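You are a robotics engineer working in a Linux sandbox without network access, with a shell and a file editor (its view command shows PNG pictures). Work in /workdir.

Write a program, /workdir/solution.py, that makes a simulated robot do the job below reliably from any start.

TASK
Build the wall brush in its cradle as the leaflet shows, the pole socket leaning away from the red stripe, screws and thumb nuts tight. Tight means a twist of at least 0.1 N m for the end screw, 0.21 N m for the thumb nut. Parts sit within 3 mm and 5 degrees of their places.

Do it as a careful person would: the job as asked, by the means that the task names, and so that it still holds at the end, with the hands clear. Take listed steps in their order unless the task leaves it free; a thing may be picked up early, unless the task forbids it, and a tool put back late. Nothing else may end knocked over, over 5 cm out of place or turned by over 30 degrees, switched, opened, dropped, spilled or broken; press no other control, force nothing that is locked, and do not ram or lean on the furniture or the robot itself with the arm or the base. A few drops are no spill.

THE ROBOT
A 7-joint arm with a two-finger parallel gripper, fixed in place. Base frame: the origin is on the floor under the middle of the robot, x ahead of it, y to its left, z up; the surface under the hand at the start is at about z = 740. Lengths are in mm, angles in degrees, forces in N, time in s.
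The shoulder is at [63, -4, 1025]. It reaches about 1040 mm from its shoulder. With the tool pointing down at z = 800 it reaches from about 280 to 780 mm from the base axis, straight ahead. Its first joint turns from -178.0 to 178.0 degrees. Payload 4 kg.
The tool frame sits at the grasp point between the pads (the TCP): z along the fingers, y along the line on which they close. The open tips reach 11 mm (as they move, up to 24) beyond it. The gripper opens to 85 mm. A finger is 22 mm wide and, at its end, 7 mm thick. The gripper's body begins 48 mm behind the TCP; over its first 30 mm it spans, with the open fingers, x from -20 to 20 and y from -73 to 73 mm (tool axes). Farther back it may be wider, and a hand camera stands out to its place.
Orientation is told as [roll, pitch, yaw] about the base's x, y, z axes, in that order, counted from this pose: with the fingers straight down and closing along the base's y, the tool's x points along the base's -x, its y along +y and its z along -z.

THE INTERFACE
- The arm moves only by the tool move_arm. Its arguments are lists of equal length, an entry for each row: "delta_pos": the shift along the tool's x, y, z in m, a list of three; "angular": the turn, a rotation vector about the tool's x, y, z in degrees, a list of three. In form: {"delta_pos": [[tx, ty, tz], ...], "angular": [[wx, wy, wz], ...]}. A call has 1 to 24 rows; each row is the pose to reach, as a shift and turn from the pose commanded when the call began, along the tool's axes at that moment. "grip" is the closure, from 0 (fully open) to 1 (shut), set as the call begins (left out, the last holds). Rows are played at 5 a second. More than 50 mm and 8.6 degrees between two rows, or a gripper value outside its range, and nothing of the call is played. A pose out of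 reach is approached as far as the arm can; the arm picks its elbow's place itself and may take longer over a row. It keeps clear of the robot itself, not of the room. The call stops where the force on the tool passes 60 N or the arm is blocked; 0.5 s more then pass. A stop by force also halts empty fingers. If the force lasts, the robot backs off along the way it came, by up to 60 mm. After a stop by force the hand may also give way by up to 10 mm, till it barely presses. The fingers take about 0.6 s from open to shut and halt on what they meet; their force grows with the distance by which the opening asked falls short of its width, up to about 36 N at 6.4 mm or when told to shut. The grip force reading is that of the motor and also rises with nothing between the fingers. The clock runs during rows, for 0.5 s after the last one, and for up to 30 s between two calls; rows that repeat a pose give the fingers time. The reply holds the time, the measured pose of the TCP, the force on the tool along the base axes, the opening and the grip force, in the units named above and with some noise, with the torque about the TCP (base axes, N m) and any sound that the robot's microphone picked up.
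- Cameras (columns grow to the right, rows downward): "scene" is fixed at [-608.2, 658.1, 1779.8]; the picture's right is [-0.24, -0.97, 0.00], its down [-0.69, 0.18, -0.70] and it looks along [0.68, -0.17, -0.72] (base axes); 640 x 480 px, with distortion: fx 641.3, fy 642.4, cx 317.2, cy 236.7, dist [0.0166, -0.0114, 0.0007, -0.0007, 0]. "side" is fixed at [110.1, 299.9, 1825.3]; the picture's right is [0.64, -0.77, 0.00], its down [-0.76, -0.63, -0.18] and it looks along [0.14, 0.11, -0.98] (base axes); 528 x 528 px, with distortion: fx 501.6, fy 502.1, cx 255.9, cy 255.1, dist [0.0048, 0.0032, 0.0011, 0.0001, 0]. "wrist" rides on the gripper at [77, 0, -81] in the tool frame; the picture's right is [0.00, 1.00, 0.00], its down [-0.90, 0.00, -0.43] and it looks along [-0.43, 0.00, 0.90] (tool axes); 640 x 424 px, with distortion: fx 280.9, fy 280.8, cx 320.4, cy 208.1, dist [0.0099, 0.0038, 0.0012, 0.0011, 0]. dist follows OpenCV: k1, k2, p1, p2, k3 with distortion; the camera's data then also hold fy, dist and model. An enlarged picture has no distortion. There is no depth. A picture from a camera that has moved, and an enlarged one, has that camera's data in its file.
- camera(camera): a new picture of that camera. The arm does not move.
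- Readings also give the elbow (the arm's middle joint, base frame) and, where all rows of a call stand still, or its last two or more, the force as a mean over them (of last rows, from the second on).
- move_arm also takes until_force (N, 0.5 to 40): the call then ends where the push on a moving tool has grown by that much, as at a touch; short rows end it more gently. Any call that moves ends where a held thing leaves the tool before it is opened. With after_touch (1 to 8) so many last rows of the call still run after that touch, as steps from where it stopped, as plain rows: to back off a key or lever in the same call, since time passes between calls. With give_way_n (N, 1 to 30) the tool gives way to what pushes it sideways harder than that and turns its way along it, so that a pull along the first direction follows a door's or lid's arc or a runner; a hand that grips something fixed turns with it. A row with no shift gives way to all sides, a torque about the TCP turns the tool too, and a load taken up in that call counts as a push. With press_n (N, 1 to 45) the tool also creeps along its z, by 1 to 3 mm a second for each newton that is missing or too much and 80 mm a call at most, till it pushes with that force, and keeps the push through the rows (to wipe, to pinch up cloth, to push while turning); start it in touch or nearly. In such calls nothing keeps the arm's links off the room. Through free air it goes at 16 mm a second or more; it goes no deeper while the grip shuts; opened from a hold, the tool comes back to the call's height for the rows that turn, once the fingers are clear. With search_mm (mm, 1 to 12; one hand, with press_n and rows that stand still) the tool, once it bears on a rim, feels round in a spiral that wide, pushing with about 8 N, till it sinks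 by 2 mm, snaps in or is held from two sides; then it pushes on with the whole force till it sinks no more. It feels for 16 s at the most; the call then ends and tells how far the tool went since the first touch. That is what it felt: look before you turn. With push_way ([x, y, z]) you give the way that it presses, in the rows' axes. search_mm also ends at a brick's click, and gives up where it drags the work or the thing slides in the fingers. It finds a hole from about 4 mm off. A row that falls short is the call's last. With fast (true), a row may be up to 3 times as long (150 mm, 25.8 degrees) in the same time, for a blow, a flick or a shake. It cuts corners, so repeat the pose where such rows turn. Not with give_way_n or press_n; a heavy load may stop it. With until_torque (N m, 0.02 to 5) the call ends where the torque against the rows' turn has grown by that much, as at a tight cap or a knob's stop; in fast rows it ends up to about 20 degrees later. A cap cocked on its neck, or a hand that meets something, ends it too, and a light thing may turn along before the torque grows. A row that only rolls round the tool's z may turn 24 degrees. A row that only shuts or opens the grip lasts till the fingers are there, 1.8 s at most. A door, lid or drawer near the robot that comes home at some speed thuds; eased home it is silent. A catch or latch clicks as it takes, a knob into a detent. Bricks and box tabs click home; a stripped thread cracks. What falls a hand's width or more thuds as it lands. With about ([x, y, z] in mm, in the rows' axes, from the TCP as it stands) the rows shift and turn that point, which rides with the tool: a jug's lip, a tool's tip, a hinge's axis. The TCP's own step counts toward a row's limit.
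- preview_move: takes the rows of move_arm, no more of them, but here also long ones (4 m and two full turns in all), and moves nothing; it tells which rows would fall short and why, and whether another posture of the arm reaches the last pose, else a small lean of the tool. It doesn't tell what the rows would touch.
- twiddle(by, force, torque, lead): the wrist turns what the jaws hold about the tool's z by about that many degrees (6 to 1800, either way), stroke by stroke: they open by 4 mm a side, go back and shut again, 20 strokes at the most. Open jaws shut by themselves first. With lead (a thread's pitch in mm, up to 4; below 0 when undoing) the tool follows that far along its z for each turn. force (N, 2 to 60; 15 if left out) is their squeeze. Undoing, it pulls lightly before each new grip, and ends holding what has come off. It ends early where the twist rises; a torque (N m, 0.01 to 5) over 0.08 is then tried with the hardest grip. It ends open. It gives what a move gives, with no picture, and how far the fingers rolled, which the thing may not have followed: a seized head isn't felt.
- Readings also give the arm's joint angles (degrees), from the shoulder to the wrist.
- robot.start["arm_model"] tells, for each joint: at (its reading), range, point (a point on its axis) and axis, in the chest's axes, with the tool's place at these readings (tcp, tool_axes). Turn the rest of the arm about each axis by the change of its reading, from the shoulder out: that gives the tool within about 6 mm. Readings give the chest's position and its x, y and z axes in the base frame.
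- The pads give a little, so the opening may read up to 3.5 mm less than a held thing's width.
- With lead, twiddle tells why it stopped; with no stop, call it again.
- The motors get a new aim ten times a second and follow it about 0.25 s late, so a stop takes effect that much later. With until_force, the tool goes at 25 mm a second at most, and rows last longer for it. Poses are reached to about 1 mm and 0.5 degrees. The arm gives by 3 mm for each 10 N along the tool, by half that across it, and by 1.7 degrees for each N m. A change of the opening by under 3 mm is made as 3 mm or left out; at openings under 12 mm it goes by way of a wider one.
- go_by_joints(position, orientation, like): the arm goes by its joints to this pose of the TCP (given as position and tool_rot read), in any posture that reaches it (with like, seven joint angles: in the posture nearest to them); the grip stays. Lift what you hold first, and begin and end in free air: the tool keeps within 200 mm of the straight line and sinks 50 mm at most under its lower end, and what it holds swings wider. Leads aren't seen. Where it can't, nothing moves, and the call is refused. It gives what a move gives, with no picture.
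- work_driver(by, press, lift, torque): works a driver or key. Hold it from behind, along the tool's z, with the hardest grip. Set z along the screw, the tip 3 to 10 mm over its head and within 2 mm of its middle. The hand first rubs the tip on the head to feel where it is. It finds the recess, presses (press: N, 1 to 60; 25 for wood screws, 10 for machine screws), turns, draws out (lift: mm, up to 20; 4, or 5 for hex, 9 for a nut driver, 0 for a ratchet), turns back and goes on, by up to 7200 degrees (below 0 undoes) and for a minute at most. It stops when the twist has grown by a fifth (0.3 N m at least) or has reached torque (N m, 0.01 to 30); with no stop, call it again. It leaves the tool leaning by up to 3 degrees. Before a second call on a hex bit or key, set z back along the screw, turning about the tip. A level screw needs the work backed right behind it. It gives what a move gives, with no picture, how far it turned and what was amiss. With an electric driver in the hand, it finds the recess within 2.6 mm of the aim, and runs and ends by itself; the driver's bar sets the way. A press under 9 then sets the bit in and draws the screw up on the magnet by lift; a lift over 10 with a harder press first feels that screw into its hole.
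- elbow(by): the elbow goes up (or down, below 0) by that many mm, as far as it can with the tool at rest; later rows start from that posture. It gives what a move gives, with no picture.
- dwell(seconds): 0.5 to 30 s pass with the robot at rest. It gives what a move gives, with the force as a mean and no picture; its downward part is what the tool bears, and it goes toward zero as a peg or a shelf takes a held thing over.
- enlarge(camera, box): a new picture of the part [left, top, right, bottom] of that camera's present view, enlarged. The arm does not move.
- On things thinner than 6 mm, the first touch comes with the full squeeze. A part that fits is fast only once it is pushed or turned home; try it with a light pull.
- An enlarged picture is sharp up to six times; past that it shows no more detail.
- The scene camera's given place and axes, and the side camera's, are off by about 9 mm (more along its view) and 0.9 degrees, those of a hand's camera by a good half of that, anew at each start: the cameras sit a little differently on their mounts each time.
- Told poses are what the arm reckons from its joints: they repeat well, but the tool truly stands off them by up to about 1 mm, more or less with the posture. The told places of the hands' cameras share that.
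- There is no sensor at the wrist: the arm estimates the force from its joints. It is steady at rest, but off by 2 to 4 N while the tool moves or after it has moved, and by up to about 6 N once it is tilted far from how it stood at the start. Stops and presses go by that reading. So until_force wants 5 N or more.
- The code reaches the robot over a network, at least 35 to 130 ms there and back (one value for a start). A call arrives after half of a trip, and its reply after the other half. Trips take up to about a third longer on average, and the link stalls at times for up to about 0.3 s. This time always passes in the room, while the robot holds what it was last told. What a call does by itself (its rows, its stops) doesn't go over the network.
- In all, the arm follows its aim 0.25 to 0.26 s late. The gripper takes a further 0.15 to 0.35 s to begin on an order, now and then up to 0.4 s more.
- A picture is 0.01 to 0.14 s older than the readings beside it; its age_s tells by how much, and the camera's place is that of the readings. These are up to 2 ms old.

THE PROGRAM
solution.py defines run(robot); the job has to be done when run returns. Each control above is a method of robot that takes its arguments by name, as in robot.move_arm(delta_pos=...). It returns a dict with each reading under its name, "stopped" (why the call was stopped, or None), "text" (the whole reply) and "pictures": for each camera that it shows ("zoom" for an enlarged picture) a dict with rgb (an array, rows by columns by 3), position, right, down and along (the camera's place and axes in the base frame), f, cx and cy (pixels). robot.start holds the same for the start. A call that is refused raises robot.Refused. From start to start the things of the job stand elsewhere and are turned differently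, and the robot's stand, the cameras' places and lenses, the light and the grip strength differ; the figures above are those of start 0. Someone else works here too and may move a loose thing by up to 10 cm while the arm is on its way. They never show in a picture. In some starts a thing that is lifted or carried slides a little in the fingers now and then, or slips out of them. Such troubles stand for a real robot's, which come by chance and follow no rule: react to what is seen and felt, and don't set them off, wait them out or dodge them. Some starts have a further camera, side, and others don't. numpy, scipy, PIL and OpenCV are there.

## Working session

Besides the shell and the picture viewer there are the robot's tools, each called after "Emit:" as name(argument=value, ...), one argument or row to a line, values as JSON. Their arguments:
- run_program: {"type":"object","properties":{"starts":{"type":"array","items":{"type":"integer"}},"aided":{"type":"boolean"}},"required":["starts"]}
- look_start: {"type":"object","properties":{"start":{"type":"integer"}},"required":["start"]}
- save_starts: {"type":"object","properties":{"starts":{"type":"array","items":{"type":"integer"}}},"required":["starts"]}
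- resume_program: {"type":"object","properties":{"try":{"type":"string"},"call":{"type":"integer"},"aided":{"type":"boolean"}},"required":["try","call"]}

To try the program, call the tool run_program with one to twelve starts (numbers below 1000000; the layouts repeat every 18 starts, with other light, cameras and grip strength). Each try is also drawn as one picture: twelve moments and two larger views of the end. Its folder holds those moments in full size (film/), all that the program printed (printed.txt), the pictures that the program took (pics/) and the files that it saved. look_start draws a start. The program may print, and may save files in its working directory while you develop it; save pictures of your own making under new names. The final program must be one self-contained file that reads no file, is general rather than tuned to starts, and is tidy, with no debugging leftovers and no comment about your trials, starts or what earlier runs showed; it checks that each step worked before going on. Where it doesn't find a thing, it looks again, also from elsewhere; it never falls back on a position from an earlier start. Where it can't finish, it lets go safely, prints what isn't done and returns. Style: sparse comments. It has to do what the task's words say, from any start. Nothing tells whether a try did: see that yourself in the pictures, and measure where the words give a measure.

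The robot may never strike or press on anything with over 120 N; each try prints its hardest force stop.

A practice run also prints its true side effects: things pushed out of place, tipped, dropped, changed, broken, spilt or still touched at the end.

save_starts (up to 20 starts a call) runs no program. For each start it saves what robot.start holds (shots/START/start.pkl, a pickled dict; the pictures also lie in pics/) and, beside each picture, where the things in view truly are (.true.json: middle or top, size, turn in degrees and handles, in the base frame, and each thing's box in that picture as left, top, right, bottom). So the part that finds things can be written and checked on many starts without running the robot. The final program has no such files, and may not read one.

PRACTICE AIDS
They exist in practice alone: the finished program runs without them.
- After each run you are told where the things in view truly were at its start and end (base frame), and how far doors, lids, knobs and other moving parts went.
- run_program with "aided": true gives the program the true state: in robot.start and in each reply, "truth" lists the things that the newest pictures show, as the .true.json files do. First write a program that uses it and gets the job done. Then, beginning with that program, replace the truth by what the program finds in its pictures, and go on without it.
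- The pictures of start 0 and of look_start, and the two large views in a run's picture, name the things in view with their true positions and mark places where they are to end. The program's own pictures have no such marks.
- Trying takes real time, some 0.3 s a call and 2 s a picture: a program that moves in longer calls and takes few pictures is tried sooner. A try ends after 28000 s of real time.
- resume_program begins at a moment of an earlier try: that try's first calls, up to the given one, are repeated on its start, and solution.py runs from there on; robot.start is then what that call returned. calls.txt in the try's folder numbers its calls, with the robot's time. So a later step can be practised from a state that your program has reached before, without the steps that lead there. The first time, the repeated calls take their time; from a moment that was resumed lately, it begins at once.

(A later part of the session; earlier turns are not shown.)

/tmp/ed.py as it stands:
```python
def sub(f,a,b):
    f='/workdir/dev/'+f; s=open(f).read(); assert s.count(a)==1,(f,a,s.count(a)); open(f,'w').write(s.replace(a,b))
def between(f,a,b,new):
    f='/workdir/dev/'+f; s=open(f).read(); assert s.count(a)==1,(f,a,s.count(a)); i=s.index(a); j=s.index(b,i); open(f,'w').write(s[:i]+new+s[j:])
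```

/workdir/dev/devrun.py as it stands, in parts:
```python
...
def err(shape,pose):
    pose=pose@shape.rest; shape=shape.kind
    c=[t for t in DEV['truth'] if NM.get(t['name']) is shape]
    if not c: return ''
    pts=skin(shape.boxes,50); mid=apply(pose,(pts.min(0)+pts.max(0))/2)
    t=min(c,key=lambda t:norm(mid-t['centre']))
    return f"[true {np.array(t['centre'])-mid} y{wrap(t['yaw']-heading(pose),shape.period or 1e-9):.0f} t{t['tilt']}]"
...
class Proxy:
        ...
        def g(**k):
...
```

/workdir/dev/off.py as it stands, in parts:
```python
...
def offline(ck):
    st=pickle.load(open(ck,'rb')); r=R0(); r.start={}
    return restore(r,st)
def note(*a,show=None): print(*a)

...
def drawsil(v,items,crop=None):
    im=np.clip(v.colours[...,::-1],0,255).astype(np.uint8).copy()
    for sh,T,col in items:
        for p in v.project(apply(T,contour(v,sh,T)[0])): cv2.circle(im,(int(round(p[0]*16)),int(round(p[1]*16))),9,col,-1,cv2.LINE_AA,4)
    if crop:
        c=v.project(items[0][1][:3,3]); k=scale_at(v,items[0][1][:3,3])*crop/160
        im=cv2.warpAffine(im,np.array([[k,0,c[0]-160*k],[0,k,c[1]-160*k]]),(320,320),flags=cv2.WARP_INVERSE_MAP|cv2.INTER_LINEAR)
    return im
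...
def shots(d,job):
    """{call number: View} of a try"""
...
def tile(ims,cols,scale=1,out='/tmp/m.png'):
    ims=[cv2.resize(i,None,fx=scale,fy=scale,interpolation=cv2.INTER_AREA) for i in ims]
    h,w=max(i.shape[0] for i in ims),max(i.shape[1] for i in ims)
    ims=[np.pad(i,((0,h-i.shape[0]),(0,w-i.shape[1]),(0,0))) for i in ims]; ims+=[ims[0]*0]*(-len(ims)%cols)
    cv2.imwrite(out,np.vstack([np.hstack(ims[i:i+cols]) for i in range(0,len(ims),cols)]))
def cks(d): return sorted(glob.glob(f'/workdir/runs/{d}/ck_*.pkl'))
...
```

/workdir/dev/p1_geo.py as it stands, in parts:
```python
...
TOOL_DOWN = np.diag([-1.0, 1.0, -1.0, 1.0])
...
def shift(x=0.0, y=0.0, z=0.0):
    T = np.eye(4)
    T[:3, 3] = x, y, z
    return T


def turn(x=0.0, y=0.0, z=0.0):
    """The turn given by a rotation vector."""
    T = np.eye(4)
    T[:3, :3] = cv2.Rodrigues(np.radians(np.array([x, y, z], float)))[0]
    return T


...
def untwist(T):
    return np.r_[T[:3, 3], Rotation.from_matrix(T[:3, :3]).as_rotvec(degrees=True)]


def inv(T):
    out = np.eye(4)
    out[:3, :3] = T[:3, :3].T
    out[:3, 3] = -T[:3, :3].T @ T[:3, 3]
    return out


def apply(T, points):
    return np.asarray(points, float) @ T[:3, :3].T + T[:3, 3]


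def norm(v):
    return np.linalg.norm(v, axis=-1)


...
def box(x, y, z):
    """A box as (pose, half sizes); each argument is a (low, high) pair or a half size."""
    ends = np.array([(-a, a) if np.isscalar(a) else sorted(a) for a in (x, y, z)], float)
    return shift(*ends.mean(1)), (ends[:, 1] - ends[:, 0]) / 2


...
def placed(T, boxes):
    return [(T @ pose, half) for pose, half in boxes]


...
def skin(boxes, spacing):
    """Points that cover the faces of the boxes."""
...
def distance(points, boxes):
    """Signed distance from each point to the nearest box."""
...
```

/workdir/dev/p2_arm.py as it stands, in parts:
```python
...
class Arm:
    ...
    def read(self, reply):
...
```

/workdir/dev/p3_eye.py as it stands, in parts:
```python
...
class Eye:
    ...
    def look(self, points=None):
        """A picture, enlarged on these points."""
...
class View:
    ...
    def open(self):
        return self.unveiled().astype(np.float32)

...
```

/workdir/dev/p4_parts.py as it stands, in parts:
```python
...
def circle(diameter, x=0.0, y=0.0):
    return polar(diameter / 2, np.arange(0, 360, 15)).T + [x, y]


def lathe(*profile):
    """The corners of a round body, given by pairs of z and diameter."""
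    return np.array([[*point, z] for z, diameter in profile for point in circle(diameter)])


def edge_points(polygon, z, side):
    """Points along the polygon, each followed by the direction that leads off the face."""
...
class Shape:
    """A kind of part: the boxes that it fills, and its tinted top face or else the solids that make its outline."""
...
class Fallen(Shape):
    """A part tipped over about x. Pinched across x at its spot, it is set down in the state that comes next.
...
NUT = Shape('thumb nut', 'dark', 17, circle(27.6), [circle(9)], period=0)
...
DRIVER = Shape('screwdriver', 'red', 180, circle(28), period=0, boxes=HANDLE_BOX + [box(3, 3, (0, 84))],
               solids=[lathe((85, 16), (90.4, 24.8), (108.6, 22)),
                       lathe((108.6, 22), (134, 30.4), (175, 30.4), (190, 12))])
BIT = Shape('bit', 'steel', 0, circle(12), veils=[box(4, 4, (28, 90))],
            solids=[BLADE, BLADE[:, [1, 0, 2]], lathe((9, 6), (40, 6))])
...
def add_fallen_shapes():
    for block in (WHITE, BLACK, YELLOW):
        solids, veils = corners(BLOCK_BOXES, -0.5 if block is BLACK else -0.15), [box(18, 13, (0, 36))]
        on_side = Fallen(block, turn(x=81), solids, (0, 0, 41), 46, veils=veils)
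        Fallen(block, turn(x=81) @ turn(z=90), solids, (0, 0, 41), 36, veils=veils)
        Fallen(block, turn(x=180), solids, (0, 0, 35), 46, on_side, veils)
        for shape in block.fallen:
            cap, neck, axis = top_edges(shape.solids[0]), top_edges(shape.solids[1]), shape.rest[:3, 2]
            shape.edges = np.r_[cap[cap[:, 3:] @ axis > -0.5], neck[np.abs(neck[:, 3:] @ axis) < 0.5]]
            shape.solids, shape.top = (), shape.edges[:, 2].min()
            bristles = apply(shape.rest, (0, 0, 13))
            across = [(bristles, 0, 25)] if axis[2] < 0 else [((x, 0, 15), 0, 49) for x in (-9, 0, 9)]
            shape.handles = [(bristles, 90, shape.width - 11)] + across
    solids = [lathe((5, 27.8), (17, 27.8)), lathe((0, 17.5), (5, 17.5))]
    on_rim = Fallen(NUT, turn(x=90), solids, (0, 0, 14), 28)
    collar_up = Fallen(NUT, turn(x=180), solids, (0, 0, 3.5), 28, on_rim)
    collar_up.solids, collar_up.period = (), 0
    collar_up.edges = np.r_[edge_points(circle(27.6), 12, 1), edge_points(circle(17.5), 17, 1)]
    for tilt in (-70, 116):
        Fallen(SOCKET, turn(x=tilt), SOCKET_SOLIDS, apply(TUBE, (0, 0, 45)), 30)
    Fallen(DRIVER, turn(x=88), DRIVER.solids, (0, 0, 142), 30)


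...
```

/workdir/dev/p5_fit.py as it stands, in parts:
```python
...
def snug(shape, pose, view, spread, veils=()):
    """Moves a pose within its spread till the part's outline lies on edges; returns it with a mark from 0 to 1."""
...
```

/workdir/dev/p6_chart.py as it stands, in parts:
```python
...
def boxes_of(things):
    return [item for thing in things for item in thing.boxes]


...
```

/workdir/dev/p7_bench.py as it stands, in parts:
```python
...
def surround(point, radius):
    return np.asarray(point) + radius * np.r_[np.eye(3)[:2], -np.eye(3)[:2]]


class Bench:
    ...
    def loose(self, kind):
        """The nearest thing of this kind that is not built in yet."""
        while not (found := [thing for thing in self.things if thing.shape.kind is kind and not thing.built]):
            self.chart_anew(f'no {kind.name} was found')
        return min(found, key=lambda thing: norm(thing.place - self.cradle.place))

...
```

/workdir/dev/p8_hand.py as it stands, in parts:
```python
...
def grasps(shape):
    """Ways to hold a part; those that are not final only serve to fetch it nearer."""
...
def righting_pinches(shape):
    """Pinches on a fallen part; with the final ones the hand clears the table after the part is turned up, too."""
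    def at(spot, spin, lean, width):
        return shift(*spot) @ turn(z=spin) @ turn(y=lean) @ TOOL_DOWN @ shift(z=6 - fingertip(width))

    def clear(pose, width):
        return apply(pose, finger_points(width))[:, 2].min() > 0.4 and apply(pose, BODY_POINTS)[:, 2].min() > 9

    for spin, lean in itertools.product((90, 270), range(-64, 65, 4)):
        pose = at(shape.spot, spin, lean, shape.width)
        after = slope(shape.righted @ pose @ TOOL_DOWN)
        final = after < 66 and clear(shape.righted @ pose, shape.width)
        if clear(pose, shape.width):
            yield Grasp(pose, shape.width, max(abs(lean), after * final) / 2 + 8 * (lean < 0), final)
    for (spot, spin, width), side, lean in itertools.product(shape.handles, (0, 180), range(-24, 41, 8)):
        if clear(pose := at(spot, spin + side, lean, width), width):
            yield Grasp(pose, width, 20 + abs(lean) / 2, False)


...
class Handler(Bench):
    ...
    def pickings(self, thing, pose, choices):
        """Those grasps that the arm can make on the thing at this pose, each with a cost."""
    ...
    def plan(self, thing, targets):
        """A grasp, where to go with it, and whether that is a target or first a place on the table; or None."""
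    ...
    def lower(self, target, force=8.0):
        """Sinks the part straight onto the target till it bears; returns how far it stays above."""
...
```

View /tmp/m.png

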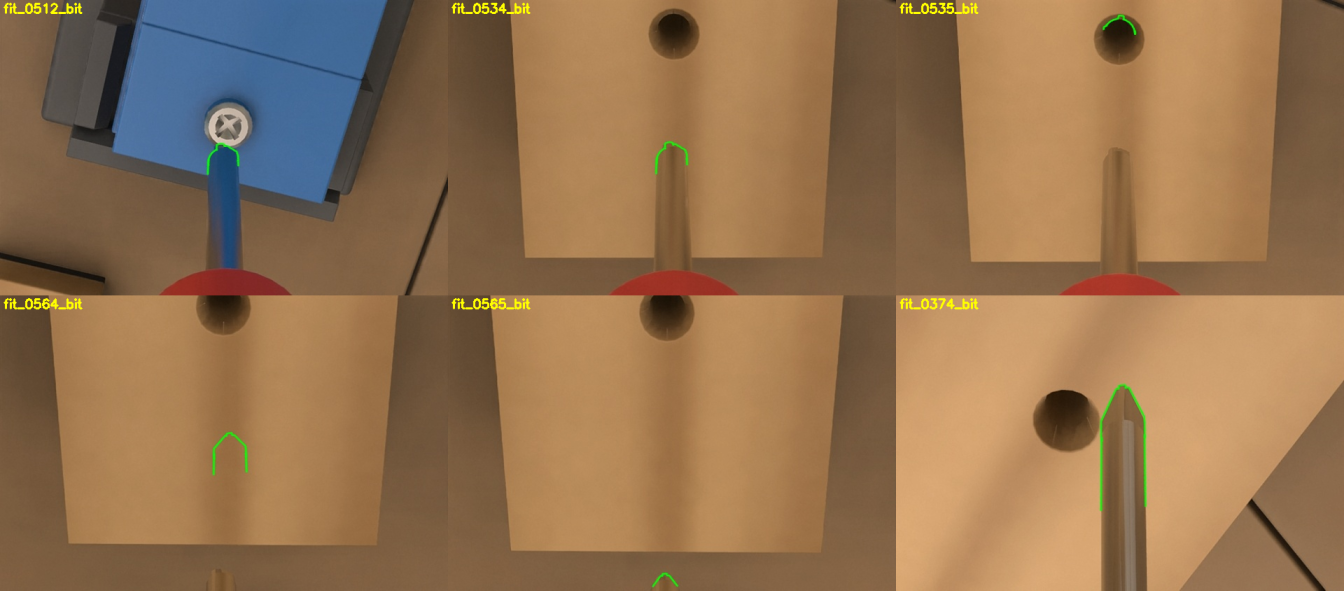

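```bash
cd /workdir; cat dev/p5_fit.py
```

```text
# ---------------------------------------------------------------- finding and fitting

class Plan:
    """A top-down grid over a patch of the table, onto which pictures are laid."""

    def __init__(self, middle, half, cell):
        self.middle, self.cell = middle, cell
        self.xs, self.ys = [np.arange(-h, h + cell / 2, cell) for h in half]

    def points(self, height):
        x, y = np.meshgrid(self.xs, self.ys)
        return apply(self.middle, np.stack([x, y, np.full_like(x, height)], -1))

    def paint(self, views, height, feature):
        """The mean of a feature over the views, steep looks counting most; 0 where nothing was seen."""
        points = self.points(height)
        total, weight = np.zeros((2,) + points.shape[:2], np.float32)
        for view in views:
            pixels, rays = view.project(points), view.camera[:3, 3] - points
            w = view.inside(pixels) * sample(view.open, pixels)
            w = w * np.clip(rays[..., 2] / norm(rays), 0, 1) ** 6
            total += w * sample(feature(view).astype(np.float32), pixels)
            weight += w
        return total / (weight + 0.01)

    def oddity(self, views, face):
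        """How much each cell of the face differs in colour from its surroundings, from 0 to 1."""
        colours = np.dstack([self.paint(views, 1, lambda view: view.colours[..., k]) for k in range(3)])
        colours = colours[tuple(ndimage.distance_transform_edt(~face, return_indices=True)[1])]
        usual = cv2.medianBlur(np.clip(colours, 0, 255).astype(np.uint8), int(10 / self.cell) * 2 + 1)
        return np.clip(norm(colours - usual) / 20 - 0.5, 0, 1) * face

    def stencil(self, polygons, holes, yaw, radius):
        size = int((radius + 12) / self.cell)
        image = np.zeros((2 * size + 1,) * 2, np.uint8)
        for value, group in ((255, polygons), (0, holes)):
            for polygon in group:
                corners = polygon @ turn(z=yaw)[:2, :2].T / self.cell + size
                cv2.fillPoly(image, [np.round(corners * 16).astype(np.int32)], value, cv2.LINE_4, 4)
        return image > 0

    def peaks(self, scores, yaws, apart, count):
        """The best places as (score, pose), at least this far apart."""
        best, which = np.max(scores, 0), np.argmax(scores, 0)
        out = []
        for _ in range(count):
            row, col = np.unravel_index(best.argmax(), best.shape)
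            pose = self.middle @ shift(self.xs[col], self.ys[row]) @ turn(z=yaws[which[row, col]])
            out.append((float(best[row, col]), pose))
            best[np.hypot(*np.meshgrid(self.xs - self.xs[col], self.ys - self.ys[row])) < apart] = -9
        return out

    def match(self, shape, views, count=1, allowed=True, yaws=None, raised=0.0, image=None):
        """Places where the shape's top face, and not its surroundings, shows its tint."""
        if image is None:
            image = self.paint(views, shape.top + raised, lambda view: tinted(view.colours, shape.tint))
        if yaws is None:
            yaws = np.arange(0, shape.period or 1, min(np.degrees(1.5 * self.cell / shape.radius), 12))
        scores = []
        for yaw in yaws:
            face = self.stencil(shape.patches, shape.holes, yaw, shape.radius)
            ring = ~face & (ndimage.distance_transform_edt(~face) * self.cell < 7)
            kernel = (face / face.sum() - (2 if shape is SCREW else 1) * ring / ring.sum()).astype(np.float32)
            scores.append(cv2.filter2D(image, -1, kernel, borderType=cv2.BORDER_REPLICATE) * allowed)
        return [(score, shift(z=raised) @ pose) for score, pose in self.peaks(scores, yaws, 24, count)]


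def profiles(view, pixels, normals, reach):
    """Colours on short lines across the edges, with the steps along these lines."""
    span = int(np.ceil(reach)) + 5
    steps = np.arange(-span, span + 1.0)
    line, along = pixels[:, None] + steps[:, None] * normals[:, None], normals[:, None, ::-1] * [1, -1]
    return steps, np.mean([sample(view.colours, line + k * along) for k in (-2, -1, 0, 1, 2)], 0)


def ridges(colours):
    """How fast the colour changes, where that peaks, and the peak's offset from the step."""
    change = norm(ndimage.gaussian_filter1d(colours, 0.9, axis=1, order=1, mode='nearest'))
    before, after = np.roll(change, 1, 1), np.roll(change, -1, 1)
    peak = (change >= before) & (change > after)
    peak[:, :4] = peak[:, -4:] = False
    return change, peak, np.clip(0.5 * (after - before) / np.maximum(2 * change - before - after, 1e-6), -0.5, 0.5)


def scale_at(view, point):
    """Pixels to the millimetre."""
    return view.f / max(apply(inv(view.camera), point)[2], 30)


def rim(view, shape, pose):
    """Points on the rim of the top face (in the part's own frame), with their normals in the picture."""
    places, outward = apply(pose, shape.edges[:, :3]), shape.edges[:, 3:] @ pose[:3, :3].T
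    pixels = view.project(places)
    normals = unit(view.project(places + 0.3 * np.cross(pose[:3, 2], outward)) - pixels)[:, ::-1] * [1, -1]
    sides = np.sign(((view.project(places + 0.3 * outward) - pixels) * normals).sum(1))
    return shape.edges[:, :3], normals * sides[:, None]


def silhouette(view, shape, pose):
    """Points on the solids (in the part's own frame) that make their outline, with their normals in the picture."""
    outlines, points, normals = [], [], []
    for solid in shape.solids:
        pixels = view.project(apply(pose, solid)).astype(np.float32)
        order = cv2.convexHull(pixels, returnPoints=False)[:, 0]
        outlines.append(pixels[order])
        ring, sides = solid[np.r_[order, order[0]]], np.roll(outlines[-1], -1, 0) - outlines[-1]
        run = np.r_[0, np.cumsum(norm(sides))]
        steps = np.arange(0.1, run[-1], max(0.03 * shape.radius * scale_at(view, pose[:3, 3]), 1.5))
        points.append(np.stack([np.interp(steps, run, column) for column in ring.T], 1))
        normals.append(unit(sides[np.searchsorted(run[:-1], steps) - 1])[:, ::-1] * [1, -1])
    points, normals = np.concatenate(points), np.concatenate(normals)
    pixels = view.project(apply(pose, points))
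    outer = np.max([inset(outline, pixels) for outline in outlines], 0) < 0.5
    return points[outer], normals[outer]


def contour(view, shape, pose, veils=()):
    """Those points of the part's rim or outline that are in sight, with their normals in the picture."""
    points, normals = (silhouette if shape.solids else rim)(view, shape, pose)
    places, eye = apply(pose, points), view.camera[:3, 3]
    seen = view.inside(view.project(places), 6) & ~hidden(eye, places, veils, 0.5)
    seen &= ~hidden(eye, places, view.hand() + placed(pose, shape.veils), 0.4 if shape.solids else 1.2)
    return points[seen], normals[seen]


def trace(view, shape, pose, reach, veils):
    """Finds the contour near where the pose puts it: (points, their pixels, their normals, number sought)."""
    points, normals = contour(view, shape, pose, veils)
    if len(points) < 4:
        return points[:0], normals[:0], normals[:0], 0
    places = apply(pose, points)
    pixels = view.project(places)
    steps, colours = profiles(view, pixels, normals, max(reach * scale_at(view, places.mean(0)), 2))
    change, peak, offset = ridges(colours)
    within, beyond = np.roll(colours, 3, 1), np.roll(colours, -3, 1)
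    contrast = norm(within - beyond) / (norm(within) + 15)
    shade = 0.8 if shape.tint in ('white', 'wood') else 1
    unlit = (shape.tint == 'dark') & bool(shape.solids) & (within.max(-1) < 48)
    good = peak & (tinted(within / shade, shape.tint) | unlit) & (contrast > 0.1)
    good &= ~tinted(beyond / shade, shape.tint) | ((norm(beyond) < 0.88 * norm(within)) & (not shape.solids))
    good &= ~tinted(beyond, 'blue') | (shape is not CRADLE)
    good &= change > 0.3 * (change * good).max(1, keepdims=True)
    found, first = good.any(1), good.argmax(1)
    pixels = pixels + (steps[first] + offset[np.arange(len(first)), first])[:, None] * normals
    return points[found], pixels[found], normals[found], len(points)


def misses(view, pose, traced):
    points, pixels, normal, _ = traced
    return ((view.project(apply(pose, points)) - pixels) * normal).sum(1)


def solve(residuals, x, spread, cut, trust):
    """Robust least squares; x is drawn toward 0 by its spread, and residuals beyond cut do not count."""
    for _ in range(4):
        r = residuals(x)
        J = np.array([(residuals(x + 0.01 * e) - r) / 0.01 for e in np.eye(len(x))]).T
        w = trust * np.clip(1 - (r / cut) ** 2, 0, 1) ** 2
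        x = x - np.linalg.solve(J.T @ (J * w[:, None]) + np.diag(spread ** -2.0), J.T @ (w * r) + x / spread ** 2)
    return x


STANDING = (30, 30, 0.05, 0.02, 0.02, 20)
LEANING = (30, 30, 8, 15, 5, 20)
TIPPED = (30, 30, 0.3, 1.5, 0.5, 20)
PERCHED = (30, 30, 10, 6, 6, 20)


def fit(shape, pose, views, spread=STANDING, reaches=(5, 2.5, 1, 0.6), veils=(), held=False):
    """Refines a pose (in the tool's frame if held); returns it with the share of the rim that bears it out."""
    x, spread = np.zeros(6), np.r_[spread[:5], spread[5] if shape.period else 0.02]
    bases = [view.tool @ pose if held else pose for view in views]
    scales = np.array([scale_at(view, apply(base, [0, 0, shape.top])) for view, base in zip(views, bases)])
    share = 0.0
    for reach in reaches:
        traces = [trace(view, shape, base @ twist(x), reach, veils) for view, base in zip(views, bases)]
        counts = np.array([len(traced[0]) for traced in traces])
        if counts.sum() < 8:
            return pose, 0.0

        def residuals(v):
            return np.concatenate([misses(view, base @ twist(v), traced) / scale
                                   for view, base, traced, scale in zip(views, bases, traces, scales)])

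        x = solve(residuals, x, spread, np.repeat(np.maximum(1.3 * reach, 2 / scales), counts),
                  np.repeat(8 / (counts + 10) / (0.12 ** 2 + (0.3 / scales) ** 2), counts))
        close = np.abs(residuals(x)) < np.repeat(np.maximum(0.4, 0.9 / scales), counts)
        share = close.sum() / max(sum(traced[3] for traced in traces), 25)
    return pose @ twist(x), float(share)


def edge_field(view, blur):
    """How the colour changes at each pixel, as the xx, xy and yy of its structure tensor."""
    logs = cv2.GaussianBlur(np.log(view.colours + 20), None, blur)
    logs = (logs + 2 * (logs - logs.mean(2, keepdims=True))) * blur
    dy, dx = np.gradient(logs, axis=(0, 1))
    return np.stack([(dx * dx).mean(2), (dx * dy).mean(2), (dy * dy).mean(2)], -1)


def snug(shape, pose, view, spread, veils=()):
    """Moves a pose within its spread till the part's outline lies on edges; returns it with a mark from 0 to 1."""
    random, spread = np.random.default_rng(0), np.array(spread, float)
    scale, best, mark = scale_at(view, pose[:3, 3]), np.zeros(6), 0.0
    size = norm(spread * np.r_[1, 1, 1, [np.radians(shape.radius)] * 3])
    for shrink in (1, 0.3, 0.1, 0.04):
        points, normals = contour(view, shape, pose @ twist(best), veils)
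        if len(points) < 12:
            return pose, 0.0
        field = edge_field(view, max(0.05 * shrink * size * scale, 0.15 * scale, 1))
        tries = best + shrink * spread * np.r_[np.zeros((1, 6)), random.normal(0, 0.7, (3000, 6))]
        moved = points @ Rotation.from_rotvec(tries[:, 3:], degrees=True).as_matrix().transpose(0, 2, 1)
        xx, xy, yy = np.moveaxis(sample(field, view.project(apply(pose, moved + tries[:, None, :3]))), -1, 0)
        across = xx * normals[:, 0] ** 2 + 2 * xy * normals.prod(1) + yy * normals[:, 1] ** 2
        edge = np.sqrt(np.abs(across)) - np.sqrt(np.abs(xx + yy - across))
        marks = (edge / (np.abs(edge) + 0.03)).mean(1)
        winner = np.argmax(marks - 0.01 * ((tries / (spread + 1e-6)) ** 2).sum(1))
        best, mark = tries[winner], marks[winner]
    return pose @ twist(best), float(mark)


def fit_stripe(eye, views, cradle, x):
    """From the guess x, finds the camera's mounting error and the cradle's pose; returns them with a mark."""
    spread = np.array([6, 6, 6, 1, 1, 1, 30, 30, 0.1, 0.02, 0.02, 10])
    for reach in (14, 8, 4, 2, 1):
        eye.error = twist(x)
        traces = [trace(view, CRADLE, cradle @ twist(x[6:]), reach, ()) for view in views]
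        counts = [len(traced[0]) for traced in traces]
        scales = [scale_at(view, cradle[:3, 3]) for view in views]
        ends = np.concatenate([np.abs(traced[0][:, 0]) > 84 for traced in traces])

        def residuals(v):
            eye.error = twist(v)
            return np.concatenate([misses(view, cradle @ twist(v[6:]), traced) / scale
                                   for view, traced, scale in zip(views, traces, scales)])

        trust = np.repeat([30 / (count + 20) for count in counts], counts) * (1 + 3 * ends)
        x = solve(residuals, x, spread, 1.5 * reach, trust)
    close = np.abs(residuals(x)) < 0.7
    return (twist(x), cradle @ twist(x[6:])), close.mean() if close[ends].sum() > 8 else 0.0
```

```bash
cd /workdir; cat dev/p6_chart.py; cat dev/off.py; cat /tmp/ed.py; cat /tmp/t27.py | head -40
```

```text
# ---------------------------------------------------------------- the chart of the table

TALLEST = 280.0
SURVEYS = [(560, -90), (620, 90), (500, -90)]
STOCK = {TOOL_BLOCK: 1, DRIVER: 1, BACK: 1, FRAME: 1, SOCKET: 1, YELLOW: 1, WHITE: 2, REST: 1, BLACK: 2,
         SCREW_BLOCK: 1, NUT: 2, SCREW: 2}
DRIVER_HOLE = shift(z=6)


class Thing:
    def __init__(self, shape, pose, built=False):
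        self.shape, self.pose, self.built, self.found_again = shape, pose, built, False

    @property
    def boxes(self):
        return placed(self.pose, self.shape.boxes)

    @property
    def place(self):
        return self.pose[:3, 3]


def boxes_of(things):
    return [item for thing in things for item in thing.boxes]


def find_cradle(plan, views):
    """The red stripe that has the cradle's plate beside it."""
    def plated(pose):
        return Plan(pose @ shift(y=8), (110, 25), 4).paint(
            views, 8, lambda view: tinted(view.colours, 'dark') | tinted(view.colours, 'blue')).mean()

    found = plan.match(CRADLE, views, 3)
    found += [(score, pose @ shift(y=-68) @ turn(z=180)) for score, pose in found]
    score, pose = max(found, key=lambda item: item[0] + plated(item[1]))
    if score < 0.25:
        raise Trouble('the cradle was not seen')
    return pose


def find_leaflet(cradle, views):
    plan = Plan(cradle @ shift(y=250), (420, 150), 4)
    allowed = (np.abs(plan.xs) < 200) & (np.abs(plan.ys) < 110)[:, None]
    return plan.match(LEAFLET, views, 1, allowed, np.arange(-35, 35, 1.5))[0][1]


def find_table(cradle, views, shoulder):
    """The outline of the table top, as far as the arm reaches."""
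    plan = Plan(cradle, (750, 450), 5)
    brown = plan.paint(views, 0, lambda view: tinted(view.colours, 'table')) > 0.5
    labels = ndimage.label(ndimage.binary_closing(ndimage.binary_opening(brown), iterations=2))[0]
    largest = labels == np.bincount(labels[labels > 0], minlength=1).argmax()
    return hull(plan.points(0)[largest & (norm((plan.points(0) - shoulder)[..., :2]) < 920)])


def steepest(views, point, count=3):
    seen = [view for view in views if view.inside(view.project(point), 8)
            and not hidden(view.camera[:3, 3], point[None], view.hand())[0]]
    return sorted(seen, key=lambda view: unit(point - view.camera[:3, 3])[2])[:count]


def handle_missing(hole, views):
    """Whether the views show that no screwdriver stands in this hole."""
    handle = apply(hole, [[0, 0, z] for z in (95, 110, 125, 140)])
    red = [tinted(sample(view.colours, view.project(handle)), 'red').mean() for view in steepest(views, handle[2])]
    return bool(red) and np.mean(red) < 0.5


def socket_seen(pose, view):
    """The pixels that a socket at this pose accounts for, less those that speak against it."""
    mask = np.zeros(view.open.shape, np.uint8)
    for solid in SOCKET_SOLIDS:
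        cv2.fillConvexPoly(mask, hull(np.clip(view.project(apply(pose, solid)), -2e4, 2e4)).astype(np.int32), 1)
    return ((tinted(view.colours, 'steel') - 0.6) * view.open * mask).sum()


def best_of(fits):
    return max(fits, key=lambda found: found[1])


def refine(shape, pose, views, veils=(), spread=None):
    """The pose of a loose thing near this one, and a mark from 0 to 1 for how well it is seen there."""
    views = steepest(views, apply(pose, [0, 0, shape.top])) if views[1:] else views
    if not views:
        return pose, 0.0
    if shape is SCREW:
        cell, score = max(0.8 / scale_at(views[0], pose[:3, 3]), 0.3), 0.5
        if pose[2, 3] < TABLE_TOP + 4:
            plan = Plan(pose, (27, 21), cell)
            allowed = np.hypot(plan.xs, plan.ys[:, None]) < 7
            score, pose = plan.match(SCREW, views, 1, allowed, np.r_[-24:25:4, 156:205:4])[0]
            if cell > 0.4:
                return pose, score
        pose, mark = best_of(snug(SCREW, pose @ turn(z=angle), views[0], (5, 3, 0, 0, 0, 14)) for angle in (0, 180))
        return pose, min(2 * score, 1.6 * mark)
    if shape is UPRIGHT:
        pose, mark = snug(shape, pose, views[0], (4, 4, 0, 0, 0, 0))
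        return pose, (mark - 0.55) / 0.35
    wide = (9, 7, 5, 2.5, 1, 0.6)
    if isinstance(shape, Fallen):
        starts = [pose @ turn(z=angle) @ shift(y=y) for angle in range(0, shape.period or 1, 90)
                  for y in ([0] if shape.solids else [0, 5, -5])]
        return best_of(fit(shape, start, views, spread or TIPPED, wide[0 if shape.solids else 2:], veils)
                       for start in starts)
    if shape is SOCKET:
        pose = max(pose, pose @ turn(z=180), key=lambda side: sum(socket_seen(side, view) for view in views))
    if shape is FRAME or spread:
        return fit(shape, pose, views, spread or LEANING, wide, veils)
    flat = fit(shape, pose, views, veils=veils)
    if shape is BACK and flat[1] < 0.5:
        return best_of([flat, fit(shape, pose, views, LEANING, wide, veils)])
    return flat


def states(kind):
    """The ways in which this kind of part can rest on the table."""
    return {DRIVER: kind.fallen, SCREW: [UPRIGHT, SCREW]}.get(kind, [kind] + kind.fallen)


def spot(shape, plan, views, others, table, count):
    """The likeliest places of this kind of thing, as (mark, pose), best first."""
    points = plan.points(3)
    in_the_way = [thing for thing in others if not (shape is FRAME and thing.shape in (CRADLE, REST))
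                  and not (shape is REST and thing.shape is FRAME)]
    allowed = (inset(table, points) > -4) & (distance(points, boxes_of(in_the_way)) > min(shape.radius / 2, 9))
    found = []
    for score, pose in plan.match(shape, views, count, allowed, raised=10.0 * (shape is FRAME)):
        if score > 0.1:
            pose, share = refine(shape, pose, views, boxes_of(others))
            found.append(((score + share) / 2, pose))
    found.sort(key=lambda item: -item[0])
    return [item for i, item in enumerate(found) if all(gap(item[1], better[1])[0] > 12 for better in found[:i])]


def plan_around(shape, middle, reach):
    return Plan(shift(*middle), [reach + shape.radius] * 2, np.clip(shape.radius / 12, 1.5, 3))


def shown(shape, pose, view, veils):
    """The share of the part's contour that is in sight, with the part's tint just inside it."""
    points, normals = contour(view, shape, pose, veils)
    if len(points) < 4:
        return 0.0
    inside = sample(view.colours, view.project(apply(pose, points)) - 2 * scale_at(view, pose[:3, 3]) * normals)
    tint = tinted(inside, shape.tint) | tinted(inside / 0.8, shape.tint)
    return tint.sum() / len(contour(view, shape, pose)[0])


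def rests(shape, pose, others, level):
    """Whether a part at this pose would lie on something without sinking into it."""
    cloud, table = skin(placed(pose, shape.boxes), 8), [box(3000, 3000, (0, level))]
    firm = [thing for thing in others if thing.shape is not FRAME and shape not in (FRAME, BACK)]
    return distance(cloud, boxes_of(firm) + table).min() > -7 and distance(cloud, boxes_of(others) + table).min() < 5


def spot_perched(shape, middle, reach, views, others, table):
    """The likeliest places, as (mark, pose), of a part that lies on other things or leans on them."""
    boxes, twins = boxes_of(others), boxes_of(thing for thing in others if thing.shape.kind is shape.kind)
    matches, found = [], []
    for height in range(2, 88, 12):
        plan = plan_around(shape, middle + UP * height, reach)
        near = (distance(plan.points(0), boxes) < shape.radius + 15) & (inset(table, plan.points(0)) > 0)
        matches += plan.match(shape, views, 2, near & (distance(plan.points(shape.top), twins) > 14))
    for score, pose in sorted(matches, key=lambda match: -match[0])[:5]:
        if score > 0.1:
            pose, share = refine(shape, pose, views, boxes, PERCHED)
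            sure = min(shown(shape, pose, view, boxes) for view in views)
            if rests(shape, pose, others, middle[2]):
                found.append(((score + 2 * share) / 3 * min(sure / 0.8, 1) - 0.1, pose))
    return found


def spot_on_tops(view, others):
    """The likeliest places, as (score, pose), of a screw that lies on top of another thing, best first."""
    boxes, found = boxes_of(others), []
    for pose, half in boxes:
        if slope(pose) < 3 and half[:2].min() > 8:
            plan = Plan(pose @ shift(z=half[2]), half[:2] + 20, 1.2)
            points = plan.points(3)
            face = (np.abs(plan.xs) < half[0] - 2) & (np.abs(plan.ys) < half[1] - 2)[:, None]
            face &= view.inside(view.project(points), 4) & (sample(view.open, view.project(points)) > 0.9)
            face[face] = ~hidden(view.camera[:3, 3], points[face], boxes, 2.5)
            if face.sum() > 200:
                found += plan.match(SCREW, [view], 2, face, image=plan.oddity([view], face))
    return sorted(found, key=lambda item: -item[0])
import os; os.chdir('/tmp')
exec(open('/workdir/dev/load.py').read())
exec(open('/workdir/dev/devrun.py').read())
class R0:
    start={}; Refused=Exception
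def offline(ck):
    st=pickle.load(open(ck,'rb')); r=R0(); r.start={}
    return restore(r,st)
def note(*a,show=None): print(*a)

import json
def picture(job,f,opening,tool):
    m=json.load(open(f[:-4]+'.json')); m['rgb']=cv2.imread(f)[...,::-1]; return View(job.eye,m,tool,opening)
def drawsil(v,items,crop=None):
    im=np.clip(v.colours[...,::-1],0,255).astype(np.uint8).copy()
    for sh,T,col in items:
        for p in v.project(apply(T,contour(v,sh,T)[0])): cv2.circle(im,(int(round(p[0]*16)),int(round(p[1]*16))),9,col,-1,cv2.LINE_AA,4)
    if crop:
        c=v.project(items[0][1][:3,3]); k=scale_at(v,items[0][1][:3,3])*crop/160
        im=cv2.warpAffine(im,np.array([[k,0,c[0]-160*k],[0,k,c[1]-160*k]]),(320,320),flags=cv2.WARP_INVERSE_MAP|cv2.INTER_LINEAR)
    return im
def zooms(d): return sorted(glob.glob(f'/workdir/runs/{d}/pics/*_zoom.png'),key=lambda f:int(os.path.basename(f).split('_')[0]))
def shots(d,job):
    """{call number: View} of a try"""
    calls=[int(l.split()[0].rstrip('.:')) for l in open(f'/workdir/runs/{d}/calls.txt') if 'enlarge' in l]
    w={int(l.split()[0]):float(l.split(' w')[-1].split()[0]) for l in (x.split(' q[')[0] for x in open(f'/workdir/runs/{d}/moves.txt'))}
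    P={}
    for l in open(f'/workdir/runs/{d}/moves.txt'):
        m=re.search(r'-> (\[.*?\]) (\[.*?\])',l); T=shift(*eval(m[1])); T[:3,:3]=Rotation.from_euler('xyz',eval(m[2]),degrees=True).as_matrix(); P[int(l.split()[0])]=T@TOOL_DOWN
    class D(dict):
        def __missing__(s,n): k=max(k for k in w if k<=n); return picture(job,s.files[n],w[k],P[k])
    o=D(); o.files=dict(list(zip(calls[::-1],zooms(d)[::-1]))[::-1]); return o
def tile(ims,cols,scale=1,out='/tmp/m.png'):
    ims=[cv2.resize(i,None,fx=scale,fy=scale,interpolation=cv2.INTER_AREA) for i in ims]
    h,w=max(i.shape[0] for i in ims),max(i.shape[1] for i in ims)
    ims=[np.pad(i,((0,h-i.shape[0]),(0,w-i.shape[1]),(0,0))) for i in ims]; ims+=[ims[0]*0]*(-len(ims)%cols)
    cv2.imwrite(out,np.vstack([np.hstack(ims[i:i+cols]) for i in range(0,len(ims),cols)]))
def cks(d): return sorted(glob.glob(f'/workdir/runs/{d}/ck_*.pkl'))
import glob
Eye.last=None

def sub(f,a,b):
    f='/workdir/dev/'+f; s=open(f).read(); assert s.count(a)==1,(f,a,s.count(a)); open(f,'w').write(s.replace(a,b))
def between(f,a,b,new):
    f='/workdir/dev/'+f; s=open(f).read(); assert s.count(a)==1,(f,a,s.count(a)); i=s.index(a); j=s.index(b,i); open(f,'w').write(s[:i]+new+s[j:])
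exec(open("/tmp/t21.py").read().rsplit("if __name__",1)[0])
for d,n,kind,tr,tilt,old in [c for c in cases() if c[4]>0 and (c[0][9:],c[1]) in (('90',125),('90',190),('90',236),('96',143),('105',124),('94',82),('104',105),('91',167))]:
    job=setup(d,n,kind); V=views(d,job,n,2); mid=middle(job,V); t=time.time()
    th=job.on_table(kind,np.r_[tr[:2],job.level],25,V,2)[0][1]; job.things.append(th); t1=time.time()
    P=job.pickings(th,th.pose,grasps(th.shape)); pl=job.plan(th,[])
    print(d[9:],n,th.place.round(),collections.Counter((g.width,g.spare,bool(g.final)) for _,g in P),pl and (pl[0].width,round(pl[0].cost),pl[2]),round(time.time()-t1),flush=True)
```

```bash
cd /workdir; rm -rf /tmp/dev_bak_036; cp -r dev /tmp/dev_bak_036; cat > /tmp/e10.py <<'EOF'
exec(open('/tmp/ed.py').read())
between('p8_hand.py','    def sight_bit(self):','    def lower(self','''    def find_bit(self):
        view = self.eye.look(surround((self.arm.pose @ self.in_hand)[:3, 3], 20))
        bit, mark = snug(BIT, view.tool @ self.in_hand, view, (2.5, 2.5, 0, 0, 0, 12))
        note('bit', mark, untwist(inv(view.tool @ self.in_hand) @ bit), 'tip', (inv(view.tool) @ bit)[:3, 3], err(DRIVER, bit), show=(view, BIT, bit))  #dev
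        if mark > 0.32:
            x, y = (inv(view.tool @ self.in_hand) @ bit)[:2, 3]
            lean = np.degrees(np.array([y, -x]) / norm(self.in_hand[:3, 3]))
            self.in_hand = self.in_hand @ shift(x, y) @ turn(*lean)
        return mark > 0.32

    def sight_bit(self):
        """Measures how the screwdriver leans in the fingers; where the bit has swung away, the handle tells how far."""
        if not self.find_bit():
            view = self.eye.look(apply(self.arm.pose @ self.in_hand, lathe((0, 90), (110, 70))))
            solids = [apply(self.in_hand, solid) for solid in DRIVER.solids + [lathe((9, 6), (85, 6))]]
            held = Shape('held screwdriver', 'red', 0, circle(160), solids=solids)
            pose, mark = snug(held, view.tool, view, (0, 0, 0, 0.5, 12, 0))
            note('handle', mark, untwist(inv(view.tool) @ pose), err(DRIVER, pose @ self.in_hand), show=(view, held, pose))  #dev
            if mark > 0.4:
                self.in_hand = inv(view.tool) @ pose @ self.in_hand
                self.find_bit()

''')
EOF
python3 /tmp/e10.py; cat > /tmp/t31.py <<'EOF'
exec(open('/workdir/dev/off.py').read())
d='036_start97'; ck=[c for c in cks(d) if '_0522_' in c][0]; job=offline(ck); S=shots(d,job); ims=[]
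print(sorted(S.files)[-75:-55], untwist(job.in_hand))
for n in (529,535,559,579,585):
    v=S[n]
    for off in (0,8,-10):
        ih=turn(y=off)@job.in_hand
        solids = [apply(ih, solid) for solid in DRIVER.solids + [lathe((9, 6), (85, 6))]]
        held = Shape('held screwdriver', 'red', 0, circle(160), solids=solids)
        pose, mark = snug(held, v.tool, v, (0, 0, 0, 0.5, 12, 0))
        print(n,off,round(mark,2),untwist(inv(v.tool)@pose@turn(y=off)),(inv(v.tool)@pose@ih)[:3,3])
        if off==0: ims.append(drawsil(v,[(held,pose,(0,255,0))]))
tile(ims,3,0.7)
EOF
python3 /tmp/t31.py
```

```text
[387, 388, 403, 405, 406, 417, 418, 429, 430, 442, 443, 454, 455, 469, 470, 490, 491, 512, 513, 529] [ -0.4   0.2 153.6  -0.  179.9  -0.1]
529 0 0.73 [ 0.   0.   0.  -0.1  0.5  0. ] [  1.    0.5 153.6]
529 8 0.73 [ 0.   0.   0.  -0.1  0.5 -0. ] [  1.    0.5 153.6]
529 -10 0.0 [  0.   0.   0.   0. -10.  -0.] [-27.1   0.2 151.2]
535 0 0.65 [ 0.   0.   0.  -0.1  0.6 -0. ] [  1.2   0.6 153.6]
535 8 0.66 [ 0.   0.   0.  -0.1  0.5 -0. ] [  1.    0.6 153.6]
535 -10 0.0 [  0.   0.   0.   0. -10.  -0.] [-27.1   0.2 151.2]
559 0 0.0 [0. 0. 0. 0. 0. 0.] [ -0.4   0.2 153.6]
559 8 0.28 [ 0.   0.   0.  -0.6 16.  -0. ] [ 41.9   1.9 147.8]
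559 -10 0.0 [  0.   0.   0.   0. -10.  -0.] [-27.1   0.2 151.2]
579 0 0.0 [0. 0. 0. 0. 0. 0.] [ -0.4   0.2 153.6]
579 8 0.26 [ 0.   0.   0.  -0.5 15.9 -0. ] [ 41.6   1.5 147.9]
579 -10 0.0 [  0.   0.   0.  -0. -10.   0.] [-27.1   0.2 151.2]
585 0 0.0 [0. 0. 0. 0. 0. 0.] [ -0.4   0.2 153.6]
585 8 0.0 [ 0.  0.  0. -0.  8.  0.] [ 20.9   0.2 152.2]
585 -10 0.0 [  0.   0.   0.   0. -10.  -0.] [-27.1   0.2 151.2]
```

View /tmp/m.png

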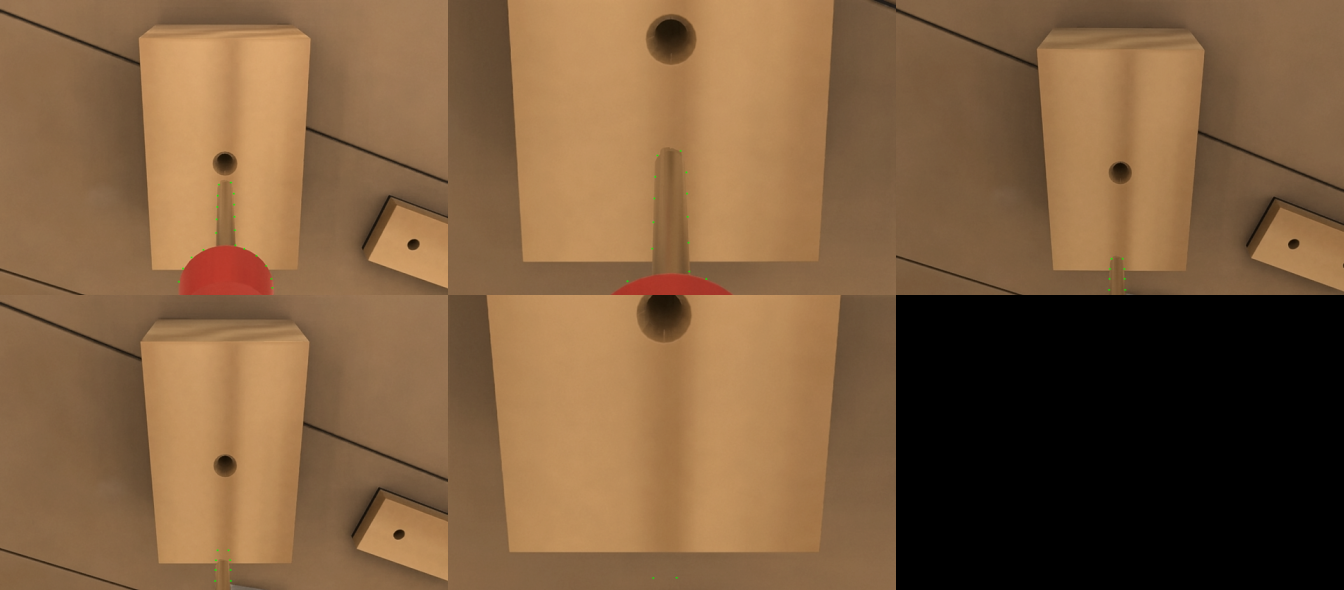

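```bash
cd /workdir; cat > /tmp/e11.py <<'EOF'
exec(open('/tmp/ed.py').read())
sub('p4_parts.py','''    collar_up.edges = np.r_[edge_points(circle(27.6), 12, 1), edge_points(circle(17.5), 17, 1)]
''','''    collar_up.edges = np.r_[edge_points(circle(27.6), 12, 1), edge_points(circle(17.5), 17, 1)]
    collar_up.handles = [((0, 0, z), spin, 28) for z in (9, 13) for spin in range(0, 180, 30)]
    on_rim.handles = [((0, 0, z), 0, 17) for z in (14, 19)]
''')
sub('p4_parts.py','''    Fallen(DRIVER, turn(x=88), DRIVER.solids, (0, 0, 142), 30)
''','''    lying = Fallen(DRIVER, turn(x=88), DRIVER.solids, (0, 0, 142), 30)
    lying.handles = [(apply(lying.rest, (0, 0, z)), 90, width) for z, width in ((112, 25), (158, 30), (172, 30))]
''')
sub('p8_hand.py',"range(-24, 41, 8)):\n        if clear(pose :=","range(-40, 49, 8)):\n        if clear(pose :=")
sub('p6_chart.py',"    return distance(cloud, boxes_of(firm) + table).min() > -7 and distance(cloud, boxes_of(others) + table).min() < 5\n",
"    return (distance(cloud, boxes_of(firm)).min() > -7 and cloud[:, 2].min() > level - (2.5 if shape is NUT else 7)\n            and distance(cloud, boxes_of(others) + [box(3000, 3000, (0, level))]).min() < 5)\n")
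sub('p6_chart.py',"    cloud, table = skin(placed(pose, shape.boxes), 8), [box(3000, 3000, (0, level))]\n","    cloud = skin(placed(pose, shape.boxes), 8)\n")
EOF
python3 /tmp/e11.py; grep -n "def distance" -A12 dev/p1_geo.py; cat > /tmp/t32.py <<'EOF'
exec(open('/workdir/dev/off.py').read())
for d,n,kind in (('036_start90','0336',DRIVER),('036_start93','0416',NUT),('036_start96','0454',NUT)):
    job=offline([c for c in cks(d) if f'_{n}_' in c][0]); th=job.loose(kind); t=time.time()
    P=job.pickings(th,th.pose,grasps(th.shape)); pl=job.plan(th,[])
    print(d,th.shape.name,th.place,collections.Counter((g.width,g.spare,bool(g.final)) for _,g in P),pl and (pl[0].width,round(pl[0].cost),untwist(pl[0].pose@TOOL_DOWN),pl[2]),round(time.time()-t),flush=True)
EOF
python3 /tmp/t32.py
```

```text
136:def distance(points, boxes):
137-    """Signed distance from each point to the nearest box."""
138-    best = np.full(points.shape[:-1], 1e3, np.float32)
139-    points = points.astype(np.float32)
140-    for pose, half in boxes:
141-        back = inv(pose).astype(np.float32)
142-        d = np.abs(points @ back[:3, :3].T + back[:3, 3]) - half.astype(np.float32)
143-        outside = np.maximum(d, 0)
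144-        deepest = np.maximum(np.maximum(d[..., 0], d[..., 1]), d[..., 2])
145-        best = np.minimum(best, np.sqrt(np.einsum('...i,...i', outside, outside)) + np.minimum(deepest, 0))
146-    return best
147-
148-
plan fallen screwdriver None
036_start90 fallen screwdriver [624.1 158.1 740.2] Counter({(30, 16, False): 16}) (30, 20, array([  0. , -34.5,  34. ,   0. ,   0. ,  90. ]), False) 2
plan fallen thumb nut None
036_start93 fallen thumb nut [815.5 345.  740.5] Counter({(28, 16, False): 15}) (28, 32, array([  -6.2,   -3.6,   29.1,   31.3,    8.4, -147.1]), False) 3
plan fallen thumb nut None
036_start96 fallen thumb nut [347.5 324.4 740.5] Counter({(17, 16, False): 30, (17, 8, False): 1}) (17, 20, array([ 0. ,  0. , 37.1,  0. ,  0. ,  0. ]), False) 4
```

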